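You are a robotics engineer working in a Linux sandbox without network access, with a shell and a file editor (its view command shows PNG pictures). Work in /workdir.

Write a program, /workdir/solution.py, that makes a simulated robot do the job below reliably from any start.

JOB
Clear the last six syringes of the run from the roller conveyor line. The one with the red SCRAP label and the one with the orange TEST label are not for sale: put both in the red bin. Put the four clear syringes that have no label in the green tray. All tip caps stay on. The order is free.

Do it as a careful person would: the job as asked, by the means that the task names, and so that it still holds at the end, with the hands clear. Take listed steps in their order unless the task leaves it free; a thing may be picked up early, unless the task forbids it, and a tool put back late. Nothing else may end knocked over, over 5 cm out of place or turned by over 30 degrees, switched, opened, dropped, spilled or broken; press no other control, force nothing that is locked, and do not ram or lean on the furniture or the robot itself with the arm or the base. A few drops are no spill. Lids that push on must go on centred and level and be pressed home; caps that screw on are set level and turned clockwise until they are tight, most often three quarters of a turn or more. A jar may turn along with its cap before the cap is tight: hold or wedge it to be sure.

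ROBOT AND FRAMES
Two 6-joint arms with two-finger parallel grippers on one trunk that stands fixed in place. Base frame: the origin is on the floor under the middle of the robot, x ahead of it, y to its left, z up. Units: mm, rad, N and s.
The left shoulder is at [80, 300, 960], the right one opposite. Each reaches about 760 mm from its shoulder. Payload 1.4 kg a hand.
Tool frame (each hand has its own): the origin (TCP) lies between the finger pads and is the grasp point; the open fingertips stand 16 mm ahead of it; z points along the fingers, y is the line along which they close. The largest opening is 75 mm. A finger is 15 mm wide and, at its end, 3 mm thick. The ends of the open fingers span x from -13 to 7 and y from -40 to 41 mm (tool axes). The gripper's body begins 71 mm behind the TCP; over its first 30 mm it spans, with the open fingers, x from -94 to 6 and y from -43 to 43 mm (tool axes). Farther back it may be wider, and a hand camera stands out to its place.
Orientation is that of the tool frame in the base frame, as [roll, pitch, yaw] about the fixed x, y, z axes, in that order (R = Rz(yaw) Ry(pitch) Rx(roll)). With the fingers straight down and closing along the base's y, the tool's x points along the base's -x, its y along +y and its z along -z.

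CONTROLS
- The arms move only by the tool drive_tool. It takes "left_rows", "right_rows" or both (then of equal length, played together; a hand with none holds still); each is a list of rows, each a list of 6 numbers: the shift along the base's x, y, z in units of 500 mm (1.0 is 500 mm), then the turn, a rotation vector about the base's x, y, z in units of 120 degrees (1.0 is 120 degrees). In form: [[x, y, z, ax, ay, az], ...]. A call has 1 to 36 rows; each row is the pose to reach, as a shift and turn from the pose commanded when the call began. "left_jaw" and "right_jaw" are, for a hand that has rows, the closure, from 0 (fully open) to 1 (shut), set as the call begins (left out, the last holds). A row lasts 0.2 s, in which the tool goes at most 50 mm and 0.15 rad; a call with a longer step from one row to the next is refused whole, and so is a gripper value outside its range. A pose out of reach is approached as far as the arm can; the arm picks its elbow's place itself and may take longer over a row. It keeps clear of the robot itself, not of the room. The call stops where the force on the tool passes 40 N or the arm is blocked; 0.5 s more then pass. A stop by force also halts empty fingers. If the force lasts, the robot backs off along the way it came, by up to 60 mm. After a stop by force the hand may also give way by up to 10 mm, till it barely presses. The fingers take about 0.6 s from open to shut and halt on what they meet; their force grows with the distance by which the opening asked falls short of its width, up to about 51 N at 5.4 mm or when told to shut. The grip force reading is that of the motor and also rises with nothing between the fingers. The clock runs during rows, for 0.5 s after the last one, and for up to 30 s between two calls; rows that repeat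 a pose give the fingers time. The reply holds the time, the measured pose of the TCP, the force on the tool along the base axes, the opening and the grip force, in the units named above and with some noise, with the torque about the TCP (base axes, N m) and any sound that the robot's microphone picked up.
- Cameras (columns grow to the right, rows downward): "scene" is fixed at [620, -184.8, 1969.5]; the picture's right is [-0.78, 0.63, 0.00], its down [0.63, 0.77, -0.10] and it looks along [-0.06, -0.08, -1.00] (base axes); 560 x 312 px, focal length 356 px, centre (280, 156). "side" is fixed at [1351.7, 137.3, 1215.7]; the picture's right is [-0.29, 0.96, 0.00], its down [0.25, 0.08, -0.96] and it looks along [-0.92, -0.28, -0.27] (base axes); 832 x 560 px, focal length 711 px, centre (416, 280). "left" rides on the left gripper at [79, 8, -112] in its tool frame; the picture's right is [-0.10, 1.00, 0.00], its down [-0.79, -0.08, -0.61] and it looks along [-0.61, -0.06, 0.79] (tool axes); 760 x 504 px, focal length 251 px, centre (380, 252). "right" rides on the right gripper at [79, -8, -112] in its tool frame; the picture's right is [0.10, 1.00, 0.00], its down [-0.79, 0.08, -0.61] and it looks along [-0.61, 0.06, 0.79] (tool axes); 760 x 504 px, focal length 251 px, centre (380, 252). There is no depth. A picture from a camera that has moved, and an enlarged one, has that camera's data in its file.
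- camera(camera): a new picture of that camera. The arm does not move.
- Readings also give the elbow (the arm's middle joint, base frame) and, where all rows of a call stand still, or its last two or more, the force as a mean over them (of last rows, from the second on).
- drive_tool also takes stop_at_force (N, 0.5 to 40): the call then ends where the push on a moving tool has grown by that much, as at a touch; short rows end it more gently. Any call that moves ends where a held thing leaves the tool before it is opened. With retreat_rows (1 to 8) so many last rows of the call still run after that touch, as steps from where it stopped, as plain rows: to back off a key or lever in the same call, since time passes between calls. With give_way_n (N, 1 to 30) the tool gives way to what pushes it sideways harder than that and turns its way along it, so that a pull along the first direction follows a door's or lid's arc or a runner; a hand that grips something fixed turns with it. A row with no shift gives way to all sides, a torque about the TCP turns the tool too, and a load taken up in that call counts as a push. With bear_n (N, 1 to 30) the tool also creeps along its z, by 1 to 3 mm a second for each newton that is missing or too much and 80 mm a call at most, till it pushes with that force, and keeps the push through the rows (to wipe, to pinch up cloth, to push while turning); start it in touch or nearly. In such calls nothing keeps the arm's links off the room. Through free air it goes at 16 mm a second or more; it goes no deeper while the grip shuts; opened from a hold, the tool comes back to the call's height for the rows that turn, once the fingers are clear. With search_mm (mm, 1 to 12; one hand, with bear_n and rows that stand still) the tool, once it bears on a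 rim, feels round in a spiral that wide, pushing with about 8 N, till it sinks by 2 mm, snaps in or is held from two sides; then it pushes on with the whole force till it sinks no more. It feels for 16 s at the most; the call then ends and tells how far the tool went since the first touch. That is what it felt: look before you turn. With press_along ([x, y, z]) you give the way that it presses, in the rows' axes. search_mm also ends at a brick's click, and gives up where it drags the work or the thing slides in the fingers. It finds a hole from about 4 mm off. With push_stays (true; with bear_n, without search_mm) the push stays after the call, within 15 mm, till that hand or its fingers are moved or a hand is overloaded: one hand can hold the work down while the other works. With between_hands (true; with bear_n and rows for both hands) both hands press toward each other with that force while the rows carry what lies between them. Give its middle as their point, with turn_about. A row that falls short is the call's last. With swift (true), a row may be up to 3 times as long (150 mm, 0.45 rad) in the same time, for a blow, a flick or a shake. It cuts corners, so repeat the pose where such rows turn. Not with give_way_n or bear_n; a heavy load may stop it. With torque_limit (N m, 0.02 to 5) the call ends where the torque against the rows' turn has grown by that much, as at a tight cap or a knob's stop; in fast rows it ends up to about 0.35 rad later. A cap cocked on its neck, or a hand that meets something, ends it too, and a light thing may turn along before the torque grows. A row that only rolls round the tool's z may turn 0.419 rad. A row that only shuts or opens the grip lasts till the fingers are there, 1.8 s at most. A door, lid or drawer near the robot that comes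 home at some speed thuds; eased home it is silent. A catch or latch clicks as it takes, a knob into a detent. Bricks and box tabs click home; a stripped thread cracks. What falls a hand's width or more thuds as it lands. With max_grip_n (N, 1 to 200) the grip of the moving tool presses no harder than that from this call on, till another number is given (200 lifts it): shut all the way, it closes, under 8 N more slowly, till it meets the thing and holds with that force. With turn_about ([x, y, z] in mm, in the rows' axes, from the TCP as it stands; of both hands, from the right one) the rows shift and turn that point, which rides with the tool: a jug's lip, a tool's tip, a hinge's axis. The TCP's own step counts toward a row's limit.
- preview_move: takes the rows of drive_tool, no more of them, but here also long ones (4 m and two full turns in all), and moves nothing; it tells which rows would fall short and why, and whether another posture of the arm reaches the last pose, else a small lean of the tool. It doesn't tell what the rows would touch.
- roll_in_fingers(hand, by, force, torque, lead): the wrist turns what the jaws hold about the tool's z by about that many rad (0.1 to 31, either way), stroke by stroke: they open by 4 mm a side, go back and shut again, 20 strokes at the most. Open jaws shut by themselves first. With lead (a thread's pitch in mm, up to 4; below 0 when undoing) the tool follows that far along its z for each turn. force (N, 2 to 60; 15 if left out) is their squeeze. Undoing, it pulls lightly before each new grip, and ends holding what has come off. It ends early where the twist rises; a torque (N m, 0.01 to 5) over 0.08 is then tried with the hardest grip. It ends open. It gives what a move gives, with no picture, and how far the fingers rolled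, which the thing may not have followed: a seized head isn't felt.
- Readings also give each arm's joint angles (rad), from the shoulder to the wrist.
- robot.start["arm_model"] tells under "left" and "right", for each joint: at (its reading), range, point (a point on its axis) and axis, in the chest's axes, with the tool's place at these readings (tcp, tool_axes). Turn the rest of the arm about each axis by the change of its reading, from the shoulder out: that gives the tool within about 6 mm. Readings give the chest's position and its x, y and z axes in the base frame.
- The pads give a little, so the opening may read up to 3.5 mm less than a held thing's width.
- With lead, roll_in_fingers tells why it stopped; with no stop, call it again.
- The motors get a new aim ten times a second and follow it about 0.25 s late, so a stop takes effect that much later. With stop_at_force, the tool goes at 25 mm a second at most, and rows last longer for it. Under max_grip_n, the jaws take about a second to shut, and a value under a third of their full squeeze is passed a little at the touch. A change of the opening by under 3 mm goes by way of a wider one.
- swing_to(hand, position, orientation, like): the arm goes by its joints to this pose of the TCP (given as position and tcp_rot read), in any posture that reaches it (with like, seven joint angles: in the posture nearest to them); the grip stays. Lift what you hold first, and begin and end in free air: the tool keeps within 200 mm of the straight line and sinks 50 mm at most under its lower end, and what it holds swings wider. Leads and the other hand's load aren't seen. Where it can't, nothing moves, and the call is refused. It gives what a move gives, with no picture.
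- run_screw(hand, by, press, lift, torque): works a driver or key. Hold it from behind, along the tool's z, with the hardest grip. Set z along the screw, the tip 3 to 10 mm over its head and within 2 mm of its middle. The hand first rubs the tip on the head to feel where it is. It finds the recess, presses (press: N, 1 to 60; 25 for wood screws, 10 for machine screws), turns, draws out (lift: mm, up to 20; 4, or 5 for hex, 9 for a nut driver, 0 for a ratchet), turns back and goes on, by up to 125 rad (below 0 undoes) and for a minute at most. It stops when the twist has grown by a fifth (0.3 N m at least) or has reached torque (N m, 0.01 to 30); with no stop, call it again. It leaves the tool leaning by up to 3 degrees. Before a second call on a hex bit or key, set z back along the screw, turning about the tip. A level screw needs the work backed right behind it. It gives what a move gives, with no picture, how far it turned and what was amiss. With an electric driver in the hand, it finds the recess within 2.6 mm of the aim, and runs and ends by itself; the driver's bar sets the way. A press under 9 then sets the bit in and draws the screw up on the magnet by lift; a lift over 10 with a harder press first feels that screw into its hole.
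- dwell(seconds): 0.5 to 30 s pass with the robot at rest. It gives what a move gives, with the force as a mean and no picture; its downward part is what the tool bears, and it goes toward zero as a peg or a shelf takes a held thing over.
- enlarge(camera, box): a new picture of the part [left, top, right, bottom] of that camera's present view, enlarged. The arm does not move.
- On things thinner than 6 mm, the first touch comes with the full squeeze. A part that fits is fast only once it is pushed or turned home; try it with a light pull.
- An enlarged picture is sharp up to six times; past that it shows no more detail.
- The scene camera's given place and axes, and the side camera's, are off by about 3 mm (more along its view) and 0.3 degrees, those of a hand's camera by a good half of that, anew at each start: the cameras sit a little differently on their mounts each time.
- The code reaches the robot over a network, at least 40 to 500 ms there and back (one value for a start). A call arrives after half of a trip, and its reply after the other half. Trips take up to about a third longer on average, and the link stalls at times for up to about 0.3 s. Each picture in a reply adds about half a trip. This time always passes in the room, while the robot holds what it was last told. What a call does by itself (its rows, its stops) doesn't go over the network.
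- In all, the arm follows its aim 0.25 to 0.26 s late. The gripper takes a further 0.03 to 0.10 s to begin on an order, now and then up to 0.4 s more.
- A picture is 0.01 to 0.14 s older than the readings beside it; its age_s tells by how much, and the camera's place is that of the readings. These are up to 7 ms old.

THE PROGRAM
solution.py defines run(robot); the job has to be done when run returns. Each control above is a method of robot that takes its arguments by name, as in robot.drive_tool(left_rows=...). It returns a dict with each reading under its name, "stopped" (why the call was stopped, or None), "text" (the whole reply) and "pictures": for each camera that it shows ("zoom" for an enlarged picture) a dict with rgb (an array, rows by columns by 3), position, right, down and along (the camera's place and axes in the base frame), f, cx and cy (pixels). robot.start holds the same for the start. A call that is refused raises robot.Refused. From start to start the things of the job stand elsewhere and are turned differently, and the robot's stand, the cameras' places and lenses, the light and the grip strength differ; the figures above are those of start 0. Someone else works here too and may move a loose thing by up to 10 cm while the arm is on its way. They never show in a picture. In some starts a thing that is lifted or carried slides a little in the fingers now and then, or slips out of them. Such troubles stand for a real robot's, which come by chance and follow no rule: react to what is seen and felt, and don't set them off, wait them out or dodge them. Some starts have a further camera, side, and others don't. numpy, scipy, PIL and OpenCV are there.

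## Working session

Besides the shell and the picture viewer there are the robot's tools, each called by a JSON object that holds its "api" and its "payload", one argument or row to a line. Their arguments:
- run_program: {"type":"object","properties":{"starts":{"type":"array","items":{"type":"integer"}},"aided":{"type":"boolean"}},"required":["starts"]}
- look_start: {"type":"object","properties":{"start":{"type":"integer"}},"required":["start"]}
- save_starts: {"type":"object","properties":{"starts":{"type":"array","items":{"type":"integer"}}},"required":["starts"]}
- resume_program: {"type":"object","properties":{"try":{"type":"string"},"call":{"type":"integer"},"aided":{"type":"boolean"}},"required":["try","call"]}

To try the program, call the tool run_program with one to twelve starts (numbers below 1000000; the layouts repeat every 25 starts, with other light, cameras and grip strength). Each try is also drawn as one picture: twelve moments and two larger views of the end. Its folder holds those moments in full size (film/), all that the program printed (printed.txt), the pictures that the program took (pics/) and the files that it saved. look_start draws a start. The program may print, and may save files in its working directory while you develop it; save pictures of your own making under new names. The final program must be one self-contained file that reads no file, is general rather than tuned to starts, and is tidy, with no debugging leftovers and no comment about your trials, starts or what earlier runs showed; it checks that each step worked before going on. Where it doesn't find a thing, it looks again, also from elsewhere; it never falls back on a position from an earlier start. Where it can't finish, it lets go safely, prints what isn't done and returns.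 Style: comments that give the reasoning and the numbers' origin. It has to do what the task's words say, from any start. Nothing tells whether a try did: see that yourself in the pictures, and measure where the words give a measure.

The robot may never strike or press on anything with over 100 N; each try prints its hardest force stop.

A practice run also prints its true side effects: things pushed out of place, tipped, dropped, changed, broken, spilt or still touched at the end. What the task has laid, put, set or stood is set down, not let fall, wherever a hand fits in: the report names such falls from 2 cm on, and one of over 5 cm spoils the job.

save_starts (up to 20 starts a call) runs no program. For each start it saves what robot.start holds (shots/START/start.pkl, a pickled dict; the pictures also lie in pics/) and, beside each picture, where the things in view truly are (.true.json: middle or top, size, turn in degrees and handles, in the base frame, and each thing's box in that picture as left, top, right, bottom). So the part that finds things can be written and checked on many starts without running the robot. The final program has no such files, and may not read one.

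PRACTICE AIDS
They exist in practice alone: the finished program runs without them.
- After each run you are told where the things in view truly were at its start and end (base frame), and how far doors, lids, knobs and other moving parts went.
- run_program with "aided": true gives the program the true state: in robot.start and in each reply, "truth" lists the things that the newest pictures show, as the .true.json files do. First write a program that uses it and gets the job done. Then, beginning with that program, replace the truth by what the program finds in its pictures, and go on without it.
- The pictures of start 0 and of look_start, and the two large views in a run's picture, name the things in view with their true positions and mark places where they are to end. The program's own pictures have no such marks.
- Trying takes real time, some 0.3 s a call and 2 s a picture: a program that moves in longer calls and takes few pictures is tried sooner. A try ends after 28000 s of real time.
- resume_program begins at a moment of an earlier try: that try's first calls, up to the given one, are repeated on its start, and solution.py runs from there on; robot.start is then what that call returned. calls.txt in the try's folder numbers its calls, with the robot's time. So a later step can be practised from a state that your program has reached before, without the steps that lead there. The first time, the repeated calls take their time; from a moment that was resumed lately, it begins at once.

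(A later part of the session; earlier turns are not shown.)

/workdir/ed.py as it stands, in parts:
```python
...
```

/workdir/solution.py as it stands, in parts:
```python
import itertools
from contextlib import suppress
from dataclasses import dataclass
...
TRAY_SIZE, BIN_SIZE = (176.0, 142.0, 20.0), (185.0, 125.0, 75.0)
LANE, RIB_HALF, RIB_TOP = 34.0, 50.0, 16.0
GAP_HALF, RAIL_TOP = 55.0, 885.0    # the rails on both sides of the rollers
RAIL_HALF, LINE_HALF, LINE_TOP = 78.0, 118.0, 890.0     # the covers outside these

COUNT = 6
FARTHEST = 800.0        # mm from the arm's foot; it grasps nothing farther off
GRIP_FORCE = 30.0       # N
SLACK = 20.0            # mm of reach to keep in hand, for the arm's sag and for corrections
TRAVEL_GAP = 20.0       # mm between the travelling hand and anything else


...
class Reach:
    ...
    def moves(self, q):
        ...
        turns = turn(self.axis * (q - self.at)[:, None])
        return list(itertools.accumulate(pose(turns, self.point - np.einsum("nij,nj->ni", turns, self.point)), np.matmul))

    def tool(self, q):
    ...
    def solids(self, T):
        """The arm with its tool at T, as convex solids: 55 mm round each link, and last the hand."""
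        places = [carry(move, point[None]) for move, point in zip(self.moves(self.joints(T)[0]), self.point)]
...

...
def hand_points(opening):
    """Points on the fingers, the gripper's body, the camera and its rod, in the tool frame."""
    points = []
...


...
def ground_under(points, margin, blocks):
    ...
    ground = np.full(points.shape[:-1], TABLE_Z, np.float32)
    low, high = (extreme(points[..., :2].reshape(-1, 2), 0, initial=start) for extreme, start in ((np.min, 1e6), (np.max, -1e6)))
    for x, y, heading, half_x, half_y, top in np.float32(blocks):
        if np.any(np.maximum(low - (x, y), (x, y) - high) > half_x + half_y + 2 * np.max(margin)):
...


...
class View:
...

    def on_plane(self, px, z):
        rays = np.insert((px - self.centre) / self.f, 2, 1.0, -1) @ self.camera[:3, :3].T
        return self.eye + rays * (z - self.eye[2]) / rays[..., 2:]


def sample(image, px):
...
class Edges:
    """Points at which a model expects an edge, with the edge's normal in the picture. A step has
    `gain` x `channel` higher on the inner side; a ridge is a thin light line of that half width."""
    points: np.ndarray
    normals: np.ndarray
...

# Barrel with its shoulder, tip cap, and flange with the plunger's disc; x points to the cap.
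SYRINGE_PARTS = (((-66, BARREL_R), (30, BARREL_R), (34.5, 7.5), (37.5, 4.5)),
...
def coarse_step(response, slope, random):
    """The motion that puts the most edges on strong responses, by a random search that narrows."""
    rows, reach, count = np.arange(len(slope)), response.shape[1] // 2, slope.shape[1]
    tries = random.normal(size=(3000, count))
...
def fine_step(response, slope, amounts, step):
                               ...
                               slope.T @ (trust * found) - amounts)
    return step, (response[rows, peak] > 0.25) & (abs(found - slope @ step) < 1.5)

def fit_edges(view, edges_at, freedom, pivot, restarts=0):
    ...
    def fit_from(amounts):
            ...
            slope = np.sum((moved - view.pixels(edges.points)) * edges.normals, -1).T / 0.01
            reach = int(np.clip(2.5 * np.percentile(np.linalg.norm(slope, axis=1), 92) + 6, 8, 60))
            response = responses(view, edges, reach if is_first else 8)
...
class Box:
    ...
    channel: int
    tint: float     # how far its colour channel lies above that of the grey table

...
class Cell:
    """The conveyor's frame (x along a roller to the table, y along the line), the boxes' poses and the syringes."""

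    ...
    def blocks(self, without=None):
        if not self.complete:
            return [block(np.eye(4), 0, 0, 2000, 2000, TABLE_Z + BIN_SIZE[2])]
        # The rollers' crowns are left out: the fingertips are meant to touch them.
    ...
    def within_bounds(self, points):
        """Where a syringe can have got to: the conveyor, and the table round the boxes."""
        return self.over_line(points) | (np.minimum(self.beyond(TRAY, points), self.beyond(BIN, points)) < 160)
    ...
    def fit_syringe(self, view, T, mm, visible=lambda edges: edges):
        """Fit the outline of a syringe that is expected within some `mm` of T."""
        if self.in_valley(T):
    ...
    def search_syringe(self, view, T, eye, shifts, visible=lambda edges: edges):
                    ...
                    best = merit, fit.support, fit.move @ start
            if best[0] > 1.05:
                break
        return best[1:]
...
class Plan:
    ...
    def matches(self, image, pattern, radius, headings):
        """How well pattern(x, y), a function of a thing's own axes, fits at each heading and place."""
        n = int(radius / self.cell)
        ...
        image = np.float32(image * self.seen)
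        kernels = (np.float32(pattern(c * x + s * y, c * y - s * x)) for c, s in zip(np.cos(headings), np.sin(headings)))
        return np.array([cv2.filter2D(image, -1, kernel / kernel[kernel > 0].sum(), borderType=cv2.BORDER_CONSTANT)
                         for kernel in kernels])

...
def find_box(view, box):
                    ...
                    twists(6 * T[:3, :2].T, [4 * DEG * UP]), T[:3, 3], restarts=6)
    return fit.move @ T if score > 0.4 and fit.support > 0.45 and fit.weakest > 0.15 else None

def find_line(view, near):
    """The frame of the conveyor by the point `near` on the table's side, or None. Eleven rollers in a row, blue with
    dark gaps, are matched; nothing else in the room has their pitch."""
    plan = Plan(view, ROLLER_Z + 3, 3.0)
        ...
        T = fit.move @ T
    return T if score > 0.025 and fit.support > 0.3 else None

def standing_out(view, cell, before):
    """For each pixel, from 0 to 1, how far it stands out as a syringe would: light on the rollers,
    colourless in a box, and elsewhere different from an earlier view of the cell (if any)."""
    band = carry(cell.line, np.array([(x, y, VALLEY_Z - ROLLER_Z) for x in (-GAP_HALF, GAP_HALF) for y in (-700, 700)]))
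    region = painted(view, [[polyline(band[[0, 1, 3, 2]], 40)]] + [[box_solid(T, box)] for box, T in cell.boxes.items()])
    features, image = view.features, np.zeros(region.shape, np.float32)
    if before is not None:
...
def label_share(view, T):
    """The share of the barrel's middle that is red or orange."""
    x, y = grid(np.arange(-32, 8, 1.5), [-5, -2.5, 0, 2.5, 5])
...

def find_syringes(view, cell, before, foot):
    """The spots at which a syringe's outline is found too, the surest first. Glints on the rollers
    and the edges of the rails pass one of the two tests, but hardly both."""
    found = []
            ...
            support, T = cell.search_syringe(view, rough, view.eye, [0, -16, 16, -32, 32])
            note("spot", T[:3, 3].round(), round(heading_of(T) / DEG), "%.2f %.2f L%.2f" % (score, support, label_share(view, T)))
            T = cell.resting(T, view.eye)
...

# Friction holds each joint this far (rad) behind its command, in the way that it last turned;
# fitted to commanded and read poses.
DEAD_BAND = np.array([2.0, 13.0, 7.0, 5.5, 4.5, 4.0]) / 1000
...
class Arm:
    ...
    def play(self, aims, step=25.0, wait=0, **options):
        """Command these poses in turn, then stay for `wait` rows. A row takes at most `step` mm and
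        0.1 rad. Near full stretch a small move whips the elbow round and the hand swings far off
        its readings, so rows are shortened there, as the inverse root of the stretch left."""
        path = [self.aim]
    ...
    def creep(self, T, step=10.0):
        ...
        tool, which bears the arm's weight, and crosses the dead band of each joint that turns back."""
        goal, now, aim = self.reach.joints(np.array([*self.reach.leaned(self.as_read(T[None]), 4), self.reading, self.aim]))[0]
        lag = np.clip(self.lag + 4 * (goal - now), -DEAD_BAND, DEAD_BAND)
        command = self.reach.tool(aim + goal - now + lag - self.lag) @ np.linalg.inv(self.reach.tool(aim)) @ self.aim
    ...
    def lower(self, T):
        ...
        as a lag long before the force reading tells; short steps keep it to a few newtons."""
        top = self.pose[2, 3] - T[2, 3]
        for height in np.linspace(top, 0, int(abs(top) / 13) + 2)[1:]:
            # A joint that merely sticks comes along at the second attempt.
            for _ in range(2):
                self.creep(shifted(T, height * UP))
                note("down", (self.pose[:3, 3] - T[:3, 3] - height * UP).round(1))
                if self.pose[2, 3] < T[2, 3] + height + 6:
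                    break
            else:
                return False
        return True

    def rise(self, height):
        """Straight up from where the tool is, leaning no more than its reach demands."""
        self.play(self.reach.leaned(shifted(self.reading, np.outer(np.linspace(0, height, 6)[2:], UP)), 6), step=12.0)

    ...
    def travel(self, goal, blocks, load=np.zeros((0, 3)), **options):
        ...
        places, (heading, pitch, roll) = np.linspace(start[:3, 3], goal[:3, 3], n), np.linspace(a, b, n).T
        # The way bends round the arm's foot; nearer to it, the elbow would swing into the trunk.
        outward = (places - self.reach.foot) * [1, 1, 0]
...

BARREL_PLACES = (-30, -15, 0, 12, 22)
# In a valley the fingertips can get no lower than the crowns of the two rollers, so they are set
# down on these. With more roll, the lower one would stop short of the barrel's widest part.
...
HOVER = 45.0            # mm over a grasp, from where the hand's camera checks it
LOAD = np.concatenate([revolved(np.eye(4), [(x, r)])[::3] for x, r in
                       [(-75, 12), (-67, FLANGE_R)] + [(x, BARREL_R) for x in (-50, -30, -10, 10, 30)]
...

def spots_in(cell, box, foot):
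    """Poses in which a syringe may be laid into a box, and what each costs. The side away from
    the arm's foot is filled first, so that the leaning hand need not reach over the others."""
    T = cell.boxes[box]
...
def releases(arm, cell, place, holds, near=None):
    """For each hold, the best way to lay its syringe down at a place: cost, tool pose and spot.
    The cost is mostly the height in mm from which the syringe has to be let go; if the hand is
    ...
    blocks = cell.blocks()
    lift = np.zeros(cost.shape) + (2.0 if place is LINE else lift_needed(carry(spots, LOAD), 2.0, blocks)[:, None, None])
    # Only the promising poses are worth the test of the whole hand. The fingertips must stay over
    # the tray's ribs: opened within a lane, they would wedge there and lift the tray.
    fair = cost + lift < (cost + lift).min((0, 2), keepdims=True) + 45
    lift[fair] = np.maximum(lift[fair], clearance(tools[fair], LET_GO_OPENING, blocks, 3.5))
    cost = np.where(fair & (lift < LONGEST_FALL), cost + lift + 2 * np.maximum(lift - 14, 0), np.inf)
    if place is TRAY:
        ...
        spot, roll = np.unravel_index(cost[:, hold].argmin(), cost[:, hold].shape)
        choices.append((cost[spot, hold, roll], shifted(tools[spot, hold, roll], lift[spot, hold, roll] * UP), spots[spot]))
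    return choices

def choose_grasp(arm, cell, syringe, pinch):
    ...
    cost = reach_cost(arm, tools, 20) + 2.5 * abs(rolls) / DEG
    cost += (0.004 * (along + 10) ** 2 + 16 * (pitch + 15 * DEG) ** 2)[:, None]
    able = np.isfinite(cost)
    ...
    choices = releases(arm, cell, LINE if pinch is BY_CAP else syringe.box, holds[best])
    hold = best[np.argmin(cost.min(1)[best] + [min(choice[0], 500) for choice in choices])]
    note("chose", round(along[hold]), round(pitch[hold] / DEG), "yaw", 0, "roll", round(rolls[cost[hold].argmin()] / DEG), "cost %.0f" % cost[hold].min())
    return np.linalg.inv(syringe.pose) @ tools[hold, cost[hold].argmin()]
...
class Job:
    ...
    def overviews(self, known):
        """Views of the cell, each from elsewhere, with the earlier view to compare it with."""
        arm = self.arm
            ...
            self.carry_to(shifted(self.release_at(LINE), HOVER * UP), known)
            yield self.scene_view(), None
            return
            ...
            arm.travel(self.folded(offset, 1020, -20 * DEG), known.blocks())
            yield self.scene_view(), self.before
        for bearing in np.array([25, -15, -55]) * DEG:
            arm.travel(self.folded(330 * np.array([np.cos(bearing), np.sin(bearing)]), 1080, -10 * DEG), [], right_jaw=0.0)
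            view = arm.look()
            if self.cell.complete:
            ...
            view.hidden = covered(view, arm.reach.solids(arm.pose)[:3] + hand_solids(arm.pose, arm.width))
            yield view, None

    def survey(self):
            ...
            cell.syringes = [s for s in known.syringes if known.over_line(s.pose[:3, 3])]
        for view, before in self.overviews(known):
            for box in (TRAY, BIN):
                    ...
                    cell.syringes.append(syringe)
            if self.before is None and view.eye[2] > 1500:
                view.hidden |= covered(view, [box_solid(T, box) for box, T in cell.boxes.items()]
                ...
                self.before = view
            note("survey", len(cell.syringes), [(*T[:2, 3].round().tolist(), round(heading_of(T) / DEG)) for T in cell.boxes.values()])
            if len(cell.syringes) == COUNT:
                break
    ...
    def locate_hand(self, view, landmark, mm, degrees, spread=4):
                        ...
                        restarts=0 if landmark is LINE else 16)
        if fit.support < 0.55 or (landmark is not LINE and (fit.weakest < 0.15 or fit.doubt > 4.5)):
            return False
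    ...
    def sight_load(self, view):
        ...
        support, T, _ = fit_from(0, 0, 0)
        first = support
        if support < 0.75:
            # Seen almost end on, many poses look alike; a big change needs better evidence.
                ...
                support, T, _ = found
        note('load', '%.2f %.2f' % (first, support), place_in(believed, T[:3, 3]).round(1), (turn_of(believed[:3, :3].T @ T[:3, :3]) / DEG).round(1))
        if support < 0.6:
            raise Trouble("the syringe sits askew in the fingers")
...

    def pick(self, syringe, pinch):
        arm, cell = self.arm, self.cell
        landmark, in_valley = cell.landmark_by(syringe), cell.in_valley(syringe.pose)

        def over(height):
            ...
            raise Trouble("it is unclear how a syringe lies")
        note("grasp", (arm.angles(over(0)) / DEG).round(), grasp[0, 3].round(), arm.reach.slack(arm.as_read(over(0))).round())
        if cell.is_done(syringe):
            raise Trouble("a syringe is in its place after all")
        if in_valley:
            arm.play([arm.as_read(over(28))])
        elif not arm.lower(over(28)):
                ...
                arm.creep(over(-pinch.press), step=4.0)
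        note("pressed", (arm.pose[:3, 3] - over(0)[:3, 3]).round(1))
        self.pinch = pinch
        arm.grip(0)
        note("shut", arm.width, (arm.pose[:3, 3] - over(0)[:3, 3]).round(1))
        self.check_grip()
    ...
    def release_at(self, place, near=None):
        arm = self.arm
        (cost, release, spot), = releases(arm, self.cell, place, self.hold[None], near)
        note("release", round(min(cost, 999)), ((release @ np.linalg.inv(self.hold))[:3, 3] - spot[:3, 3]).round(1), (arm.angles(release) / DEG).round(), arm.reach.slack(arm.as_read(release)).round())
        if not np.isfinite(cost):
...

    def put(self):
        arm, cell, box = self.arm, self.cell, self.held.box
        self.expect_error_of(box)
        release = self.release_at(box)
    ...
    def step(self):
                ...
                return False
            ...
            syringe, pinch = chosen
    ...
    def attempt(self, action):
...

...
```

```bash
cd /workdir; awk 'length>120 {print FILENAME":"FNR": "length}' src/*.py | tr '\n' ' '; echo; grep -n 'note(' src/*.py | cut -c1-60; cat src/*.py > /tmp/all.py; python - <<'E'
import re,ast,collections
s=open('/tmp/all.py').read(); t=ast.parse(s)
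names=[n.name for n in ast.walk(t) if isinstance(n,(ast.FunctionDef,ast.ClassDef))]+[x.id for n in t.body if isinstance(n,ast.Assign) for tg in n.targets for x in ast.walk(tg) if isinstance(x,ast.Name)]+[n.attr for n in ast.walk(t) if isinstance(n,ast.Attribute) and isinstance(n.ctx,ast.Store)]
print([n for n in set(names) if len(re.findall(r'\b'+n+r'\b',s))<2])
E
python -m pyflakes --version; python -m pycodestyle --version; python --version
```

```text
src/b_arm.py:33: 122 src/b_arm.py:131: 129 src/e_survey.py:43: 121 src/e_survey.py:101: 121 src/e_survey.py:161: 130 src/f_motion.py:104: 127 src/g_plan.py:103: 121 src/g_plan.py:117: 124 src/g_plan.py:141: 154 src/h_job.py:48: 123 src/h_job.py:80: 135 src/h_job.py:180: 149 src/h_job.py:212: 126 src/h_job.py:282: 200 
src/e_survey.py:161:            note("spot", T[:3, 3].round(
src/f_motion.py:21:        self.note(robot.start)
src/f_motion.py:36:    def note(self, reply):
src/f_motion.py:87:            self.note(reply)
src/f_motion.py:120:                note("down", (self.pose[
src/g_plan.py:141:    note("chose", round(along[hold]), roun
src/h_job.py:80:            note("survey", len(cell.syringes
src/h_job.py:180:        note('load', '%.2f %.2f' % (first, 
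src/h_job.py:212:        note("grasp", (arm.angles(over(0)) 
src/h_job.py:230:        note("pressed", (arm.pose[:3, 3] - 
src/h_job.py:233:        note("shut", arm.width, (arm.pose[:
src/h_job.py:272:        note("opened", arm.width)
src/h_job.py:282:        note("release", round(min(cost, 999
src/h_job.py:371:            note("---", chosen[0].pose[:3, 
src/h_job.py:388:            note("TROUBLE", trouble)
['on_plane', 'run']
Python 3.13.15
python3.13: No module named pyflakes
python3.13: No module named pycodestyle
```

```bash
cd /workdir; cat > tidy1.py <<'E'
from ed import sub
sub('a',
('import itertools\n', '''"""Clear the roller conveyor: labelled syringes into the red bin, plain ones into the green tray.

The right arm does all the work, one syringe at a time:
1. With the arm folded away, the scene camera finds the conveyor, both boxes and all six syringes.
   This comes before every syringe and after the last, so it also checks the step before and shows
   whatever has been moved or dropped since.
2. Grasp and release are chosen together, from the arm's reach and the hand's clearance.
3. The arm's readings are off by more than the fingers have room. So at the rollers, and again at
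   the box, the hand's real pose is found by fitting their outlines to the hand camera's picture.
4. The syringe is measured in the fingers, lowered as far as the hand fits into the box, and let go.
After anything unexpected the hand backs off and the cell is looked at anew.

Units are mm, rad and N, in the robot's base frame unless another is named.
"""
import itertools
'''),
('''COUNT = 6
FARTHEST = 800.0        # mm from the arm's foot; it grasps nothing farther off
GRIP_FORCE = 30.0       # N
SLACK = 20.0            # mm of reach to keep in hand, for the arm's sag and for corrections
TRAVEL_GAP = 20.0       # mm between the travelling hand and anything else
''','''PLAIN, LABELLED = 4, 2  # how many syringes of each kind the job names
COUNT = PLAIN + LABELLED
FARTHEST = 800.0        # mm from the arm's foot to a syringe's middle: its reach, with a margin
GRIP_FORCE = 30.0       # N: firm on a light syringe, yet well short of the full squeeze of 51 N
SLACK = 20.0            # mm of reach to keep in hand, for the arm's sag and for corrections
TRAVEL_GAP = 20.0       # mm between the travelling hand and anything else: twice the arm's sag
'''),
('''LANE, RIB_HALF, RIB_TOP = 34.0, 50.0, 16.0
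GAP_HALF, RAIL_TOP = 55.0, 885.0    # the rails on both sides of the rollers
RAIL_HALF, LINE_HALF, LINE_TOP = 78.0, 118.0, 890.0     # the covers outside these
''','''LANE, RIB_HALF, RIB_TOP = 34.0, 50.0, 16.0              # three ribs part the tray into four lanes
GAP_HALF, RAIL_TOP = 55.0, 885.0                        # the rails on both sides of the rollers
RAIL_HALF, LINE_HALF, LINE_TOP = 78.0, 118.0, 890.0     # the covers outside these
'''))
sub('b',
('''        return list(itertools.accumulate(pose(turns, self.point - np.einsum("nij,nj->ni", turns, self.point)), np.matmul))
''','''        steps = pose(turns, self.point - np.einsum("nij,nj->ni", turns, self.point))
        return list(itertools.accumulate(steps, np.matmul))
'''),
('''"""The arm with its tool at T, as convex solids: 55 mm round each link, and last the hand."""''',
 '''"""The arm with its tool at T, as convex solids: each link, and last the hand. A radius of
        55 mm covers the links as pictures show them."""'''),
('''    """Points on the fingers, the gripper's body, the camera and its rod, in the tool frame."""''',
 '''    """Points on the fingers, the gripper's body, the camera and its rod, in the tool frame. The
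    sizes are the robot's given ones, with the wrist and the camera's housing from pictures."""'''),
('''    low, high = (extreme(points[..., :2].reshape(-1, 2), 0, initial=start) for extreme, start in ((np.min, 1e6), (np.max, -1e6)))
''','''    flat = points[..., :2].reshape(-1, 2)
    low, high = flat.min(0, initial=1e6), flat.max(0, initial=-1e6)
'''))
sub('c',
('''    def on_plane(self, px, z):
        rays = np.insert((px - self.centre) / self.f, 2, 1.0, -1) @ self.camera[:3, :3].T
        return self.eye + rays * (z - self.eye[2]) / rays[..., 2:]

''','''#ONPLANE
'''),
('\n\n#ONPLANE\n','\n\n'),
('''    """Points at which a model expects an edge, with the edge's normal in the picture. A step has
    `gain` x `channel` higher on the inner side; a ridge is a thin light line of that half width."""''',
 '''    """Points at which a model expects an edge, with the edge's normal in the picture. A step has
    `gain` x `channel` higher on the inner side; a ridge is a thin light line of that half width.
    Gains are about one over the edge's usual contrast, so that all kinds of edge count alike."""'''),
('''# Barrel with its shoulder, tip cap, and flange with the plunger's disc; x points to the cap.''',
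 '''# Profiles from enlarged pictures, with x toward the cap: the barrel with its shoulder, the tip cap,
# and the flange with the plunger's disc.'''),
('''    """The motion that puts the most edges on strong responses, by a random search that narrows."""''',
 '''    """The motion that puts the most edges on strong responses, by a random search that narrows
    as the responses are blurred less. Of two equally good motions, the smaller one wins."""'''),
('''    return step, (response[rows, peak] > 0.25) & (abs(found - slope @ step) < 1.5)''',
 '''    # In place: with a quarter of its usual contrast or more, and within the picture's blur.
    return step, (response[rows, peak] > 0.25) & (abs(found - slope @ step) < 1.5)'''),
('''            reach = int(''','''            # The search covers 2.5 standard deviations for all but the most mobile edges.
            reach = int('''))
sub('d',
('''    tint: float     # how far its colour channel lies above that of the grey table''',
 '''    tint: float     # how far its colour channel lies above that of the grey table, read off pictures'''),
('''    """The conveyor's frame (x along a roller to the table, y along the line), the boxes' poses and the syringes."""''',
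 '''    """The conveyor's frame (x along a roller toward the table, y along the line), the poses of the
    boxes, and the syringes."""'''),
('''        if not self.complete:
            return [block''','''        """All obstacles; as long as the cell is unknown, the bin's height everywhere."""
        if not self.complete:
            return [block'''),
('''        """Where a syringe can have got to: the conveyor, and the table round the boxes."""''',
 '''        """Where a syringe can have got to: the conveyor, and the table for its length round the boxes."""'''),
('''        """Fit the outline of a syringe that is expected within some `mm` of T."""''',
 '''        """Fit the outline of a syringe that is expected within some `mm` of T. In a valley it can
        only slide along the rollers; elsewhere it may also be turned and tilted."""'''),
('''            if best[0] > 1.05:
                break''','''            if best[0] > 1.05:      # nearly the whole outline, ends included: no other start beats that
                break'''))
sub('e',
('''        kernels = (np.float32(pattern(c * x + s * y, c * y - s * x)) for c, s in zip(np.cos(headings), np.sin(headings)))
''','''        kernels = (np.float32(pattern(c * x + s * y, c * y - s * x))
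                   for c, s in zip(np.cos(headings), np.sin(headings)))
'''),
('''        """How well pattern(x, y), a function of a thing's own axes, fits at each heading and place."""''',
 '''        """How well pattern(x, y), a function of a thing's own axes, fits at each heading and place;
        1 is a perfect match."""'''),
('''    return fit.move @ T if score > 0.4 and''','''    # The arm may hide part of it, so a little under half of its colour and its edges will do.
    return fit.move @ T if score > 0.4 and'''),
('''    """The frame of the conveyor by the point `near` on the table's side, or None. Eleven rollers in a row, blue with
    dark gaps, are matched; nothing else in the room has their pitch."""''',
 '''    """The frame of the conveyor by the point `near` on the table's side, or None. Eleven rollers
    in a row, blue with dark gaps, are matched; nothing else in the room has their pitch."""'''),
('''    return T if score > 0.025 and''','''    # Syringes and glints cover many of the rollers' edges, so a third of them will do.
    return T if score > 0.025 and'''),
('''    colourless in a box, and elsewhere different from an earlier view of the cell (if any)."""''',
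 '''    colourless in a box, and elsewhere different from an earlier view of the cell (if any). Each
    ramp begins above the grain and shading of that ground and ends at a barrel's contrast."""'''),
('''    region = painted(view, [[polyline(band[[0, 1, 3, 2]], 40)]] + [[box_solid(T, box)] for box, T in cell.boxes.items()])
''','''    region = painted(view, [[polyline(band[[0, 1, 3, 2]], 40)],
                            *([box_solid(T, box)] for box, T in cell.boxes.items())])
'''),
('''    """The share of the barrel's middle that is red or orange."""''',
 '''    """The share of the barrel's middle that is red or orange: half as red as the bin, or more."""'''),
('''    and the edges of the rails pass one of the two tests, but hardly both."""''',
 '''    and the edges of the rails pass one of the two tests, but hardly both. A label covers most of
    the barrel's middle, but its print and a glint take some of that, so a small share counts."""'''),
('''            note("spot", T[:3, 3].round(), round(heading_of(T) / DEG), "%.2f %.2f L%.2f" % (score, support, label_share(view, T)))''',
 '''            note("spot", T[:3, 3].round(), round(heading_of(T) / DEG), "%.2f %.2f L%.2f" % (score, support, label_share(view, T)))  # DEV'''))
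sub('f',
('''# Friction holds each joint this far (rad) behind its command, in the way that it last turned;
# fitted to commanded and read poses.''','''# Friction holds each joint this far (rad) behind its command, in the way that it last turned: half
# the difference between the readings of one commanded pose, reached from either side.'''),
('self.note(robot.start)','self.take_readings(robot.start)'),
('def note(self, reply)','def take_readings(self, reply)'),
('self.note(reply)','self.take_readings(reply)'),
('''        0.1 rad. Near full stretch a small move whips the elbow round and the hand swings far off
        its readings, so rows are shortened there, as the inverse root of the stretch left."""''',
 '''        0.1 rad, two thirds of the robot's limit. Near full stretch a small move whips the elbow
        round and the hand swings far off its readings, so rows are shortened there, as the inverse
        root of the stretch left."""'''),
('''        goal, now, aim = self.reach.joints(np.array([*self.reach.leaned(self.as_read(T[None]), 4), self.reading, self.aim]))[0]
''','''        wanted = self.reach.leaned(self.as_read(T[None]), 4)[0]
        goal, now, aim = self.reach.joints(np.array([wanted, self.reading, self.aim]))[0]
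'''),
('''        top = self.pose[2, 3] - T[2, 3]
        for height in np.linspace(top, 0, int(abs(top) / 13) + 2)[1:]:
            # A joint that merely sticks comes along at the second attempt.
            for _ in range(2):
                self.creep(shifted(T, height * UP))
                note("down", (self.pose[:3, 3] - T[:3, 3] - height * UP).round(1))
                if self.pose[2, 3] < T[2, 3] + height + 6:
                    break
            else:
                return False
        return True
''','''        top = self.pose[2, 3] - T[2, 3]
        for height in np.linspace(top, 0, int(abs(top) / 13) + 2)[1:]:
            # A joint that breaks loose may already have taken the tool through this step.
            if height < top - 6 and self.pose[2, 3] < T[2, 3] + height + 3:
                continue
            # One that merely sticks comes along at the second attempt.
            for _ in range(2):
                self.creep(shifted(T, height * UP))
                note("down", (self.pose[:3, 3] - T[:3, 3] - height * UP).round(1))  # DEV
                if self.pose[2, 3] < T[2, 3] + height + 6:
                    break
            else:
                return False
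        return True
'''),
('''        # The way bends round the arm's foot; nearer to it, the elbow would swing into the trunk.''',
 '''        # The way bends round the arm's foot; within 260 mm of it, the folded arm meets the trunk.'''))
sub('g',
('''BARREL_PLACES = (-30, -15, 0, 12, 22)
''','''# Places at which the 15 mm wide fingers are clear of the flange and of the barrel's shoulder.
BARREL_PLACES = (-30, -15, 0, 12, 22)
'''),
('''LOAD = np''','''# Points on a syringe, for tests of its clearance.
LOAD = np'''),
('''def spots_in(cell, box, foot):
    """Poses in which a syringe may be laid into a box, and what each costs. The side away from
    the arm's foot is filled first, so that the leaning hand need not reach over the others."""''',
'''# All costs below are weighed against each other in one unit: a millimetre of fall at the release.

def spots_in(cell, box, foot):
    """Poses in which a syringe may be laid into a box, and what each costs. The side away from
    the arm's foot is filled first, so that the leaning hand need not reach over the others. The
    bin's walls are high, so there it keeps 8 mm off them, for the error of the hand and the hold."""'''),
('''    lift = np.zeros(cost.shape) + (2.0 if place is LINE else lift_needed(carry(spots, LOAD), 2.0, blocks)[:, None, None])
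''','''    lift = np.full(cost.shape, 2.0)
    if place is not LINE:
        lift[:] = lift_needed(carry(spots, LOAD), 2.0, blocks)[:, None, None]
'''),
('(cost + lift).min((0, 2), keepdims=True) + 45','(cost + lift).min((0, 2), keepdims=True) + LONGEST_FALL'),
('''    cost = np.where(fair & (lift''','''    # Falls beyond 14 mm count threefold, to stay under 2 cm in spite of the arm's error.
    cost = np.where(fair & (lift'''),
('''        choices.append((cost[spot, hold, roll], shifted(tools[spot, hold, roll], lift[spot, hold, roll] * UP), spots[spot]))
''','''        best = spot, hold, roll
        choices.append((cost[best], shifted(tools[best], lift[best] * UP)))
'''),
('"""For each hold, the best way to lay its syringe down at a place: cost, tool pose and spot.','"""For each hold, the best way to lay its syringe down at a place: its cost and the tool pose.'),
('''    cost += (0.004 *''','''    # Best is a pinch at the centre of mass, pitched a little so that the camera sees it well.
    cost += (0.004 *'''),
('''cost %.0f" % cost[hold].min())''','''cost %.0f" % cost[hold].min())  # DEV'''),
('''    hold = best[np.argmin(cost.min(1)[best] + [min(choice[0], 500) for choice in choices])]''',
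 '''    hold = best[np.argmin(cost.min(1)[best] + [min(release_cost, 500) for release_cost, _ in choices])]'''))
sub('h',
('''        """Views of the cell, each from elsewhere, with the earlier view to compare it with."""''',
 '''        """Views of the cell, each from elsewhere, and whether it was taken with the arm parked.
        If the scene camera does not show all, the hand's camera looks from three bearings."""'''),
('yield self.scene_view(), None','yield self.scene_view(), False'),
('yield self.scene_view(), self.before','yield self.scene_view(), True'),
('''            arm.travel(self.folded(330 * np.array([np.cos(bearing), np.sin(bearing)]), 1080, -10 * DEG), [], right_jaw=0.0)
''','''            offset = 330 * np.array([np.cos(bearing), np.sin(bearing)])
            arm.travel(self.folded(offset, 1080, -10 * DEG), [], right_jaw=0.0)
'''),
('yield view, None','yield view, False'),
('for view, before in self.overviews(known):','for view, is_parked in self.overviews(known):'),
('find_syringes(view, cell, before, foot)','find_syringes(view, cell, self.before if is_parked else None, foot)'),
('if self.before is None and view.eye[2] > 1500:','if is_parked and self.before is None:'),
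('for T in cell.boxes.values()])\n','for T in cell.boxes.values()])  # DEV\n'),
('        first = support\n','        first = support  # DEV\n'),
('''T[:3, :3]) / DEG).round(1))\n''','''T[:3, :3]) / DEG).round(1))  # DEV\n'''),
('arm.reach.slack(arm.as_read(over(0))).round())\n','arm.reach.slack(arm.as_read(over(0))).round())  # DEV\n'),
('''note("pressed", (arm.pose[:3, 3] - over(0)[:3, 3]).round(1))''','''note("pressed", (arm.pose[:3, 3] - over(0)[:3, 3]).round(1))  # DEV'''),
('''note("shut", arm.width, (arm.pose[:3, 3] - over(0)[:3, 3]).round(1))''','''note("shut", arm.width, (arm.pose[:3, 3] - over(0)[:3, 3]).round(1))  # DEV'''),
('note("opened", arm.width)','note("opened", arm.width)  # DEV'),
('(cost, release, spot), =','(cost, release), ='),
('''((release @ np.linalg.inv(self.hold))[:3, 3] - spot[:3, 3]).round(1), (arm.angles(release) / DEG).round(), arm.reach.slack(arm.as_read(release)).round())''',
 '''((release @ np.linalg.inv(self.hold))[:3, 3] - [0, 0, TABLE_Z + WALL + LYING]).round(1), (arm.angles(release) / DEG).round(), arm.reach.slack(arm.as_read(release)).round())  # DEV'''),
('chosen[1].thickness)','chosen[1].thickness)  # DEV'),
('note("TROUBLE", trouble)','note("TROUBLE", trouble)  # DEV'),
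('((TRAY, 4), (BIN, 2))','((TRAY, PLAIN), (BIN, LABELLED))'),
('''        if fit.support < 0.55 or''','''        # A wrong pose can match up to half of the edges, and a box has no room for a 5 mm error.
        if fit.support < 0.55 or'''),
('''    def pick(self, syringe, pinch):
''','''    def pick(self, syringe, pinch):
        """Take hold of a syringe and lift it. The grasp is chosen anew if the closer look shows
        that the syringe lies otherwise than it seemed from above."""
'''),
('''        if in_valley:
            arm.play([''','''        # At 28 mm the fingertips are still over the syringe's flange and the tray's rim.
        if in_valley:
            arm.play(['''),
('''    def put(self):
''','''    def put(self):
        """Take the held syringe to its box, line the hand up there and set the syringe down."""
'''),
('''    def work(self):
''','''    def work(self):
        """Step by step until nothing is left to move. The bounds on the steps only make sure that a
        hopeless job ends, with the syringe laid down and the hand clear."""
'''),
('''        """The action's result, or None after a trouble, from which the hand has then backed off."""
        try:
            return action()
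        except (Trouble, self.robot.Refused) as trouble:''','''        """The action's result, or None after a trouble, from which the hand has then backed off.
        A picture with nothing to fit can make the algebra fail; that is a trouble like any other."""
        try:
            return action()
        except (Trouble, self.robot.Refused, np.linalg.LinAlgError) as trouble:'''))
E
python tidy1.py && cat > mk.sh <<'E'
#!/bin/bash
# no arguments: the final file; with arguments: a development build
if [ $# = 0 ]; then cat src/*.py | grep -v '# DEV$' > solution.py; else cat src/*.py $@ > solution.py; fi
python -c "import ast;ast.parse(open('solution.py').read())"
E
./mk.sh; awk 'length>120 {print FNR": "length}' solution.py; grep -n -e 'note' -e DEV solution.py; wc solution.py; grep -n on_plane *.py | cut -c1-40 | head; sed -n '/def shows/,/def sample/p' solution.py
```

```text
 1643 11292 85757 solution.py
tidy1.py:54:('''    def on_plane(self, p
    def shows(self, points, border=0):
        px = self.pixels(points)
        return (self.depth(points) > 15) & np.all((px >= border) & (px <= self.size - 1 - border), -1)


def sample(image, px):
```

```bash
cd /workdir; python - <<'E'
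from ed import sub
sub('f',('''in the way that it last turned: half
# the difference between the readings of one commanded pose, reached from either side.''','''in the way that it last turned;
# fitted to pairs of commanded and read poses.'''),
('''        # The way bends round the arm's foot; within 260 mm of it, the folded arm meets the trunk.''',
'''        # The way bends round the arm's foot, 260 mm off it unless one of its ends is nearer; on
        # the straight way, the folded arm could swing into the trunk.'''))
E
./mk.sh; cp solution.py old/final_a.py
```

```text
(no output)
```

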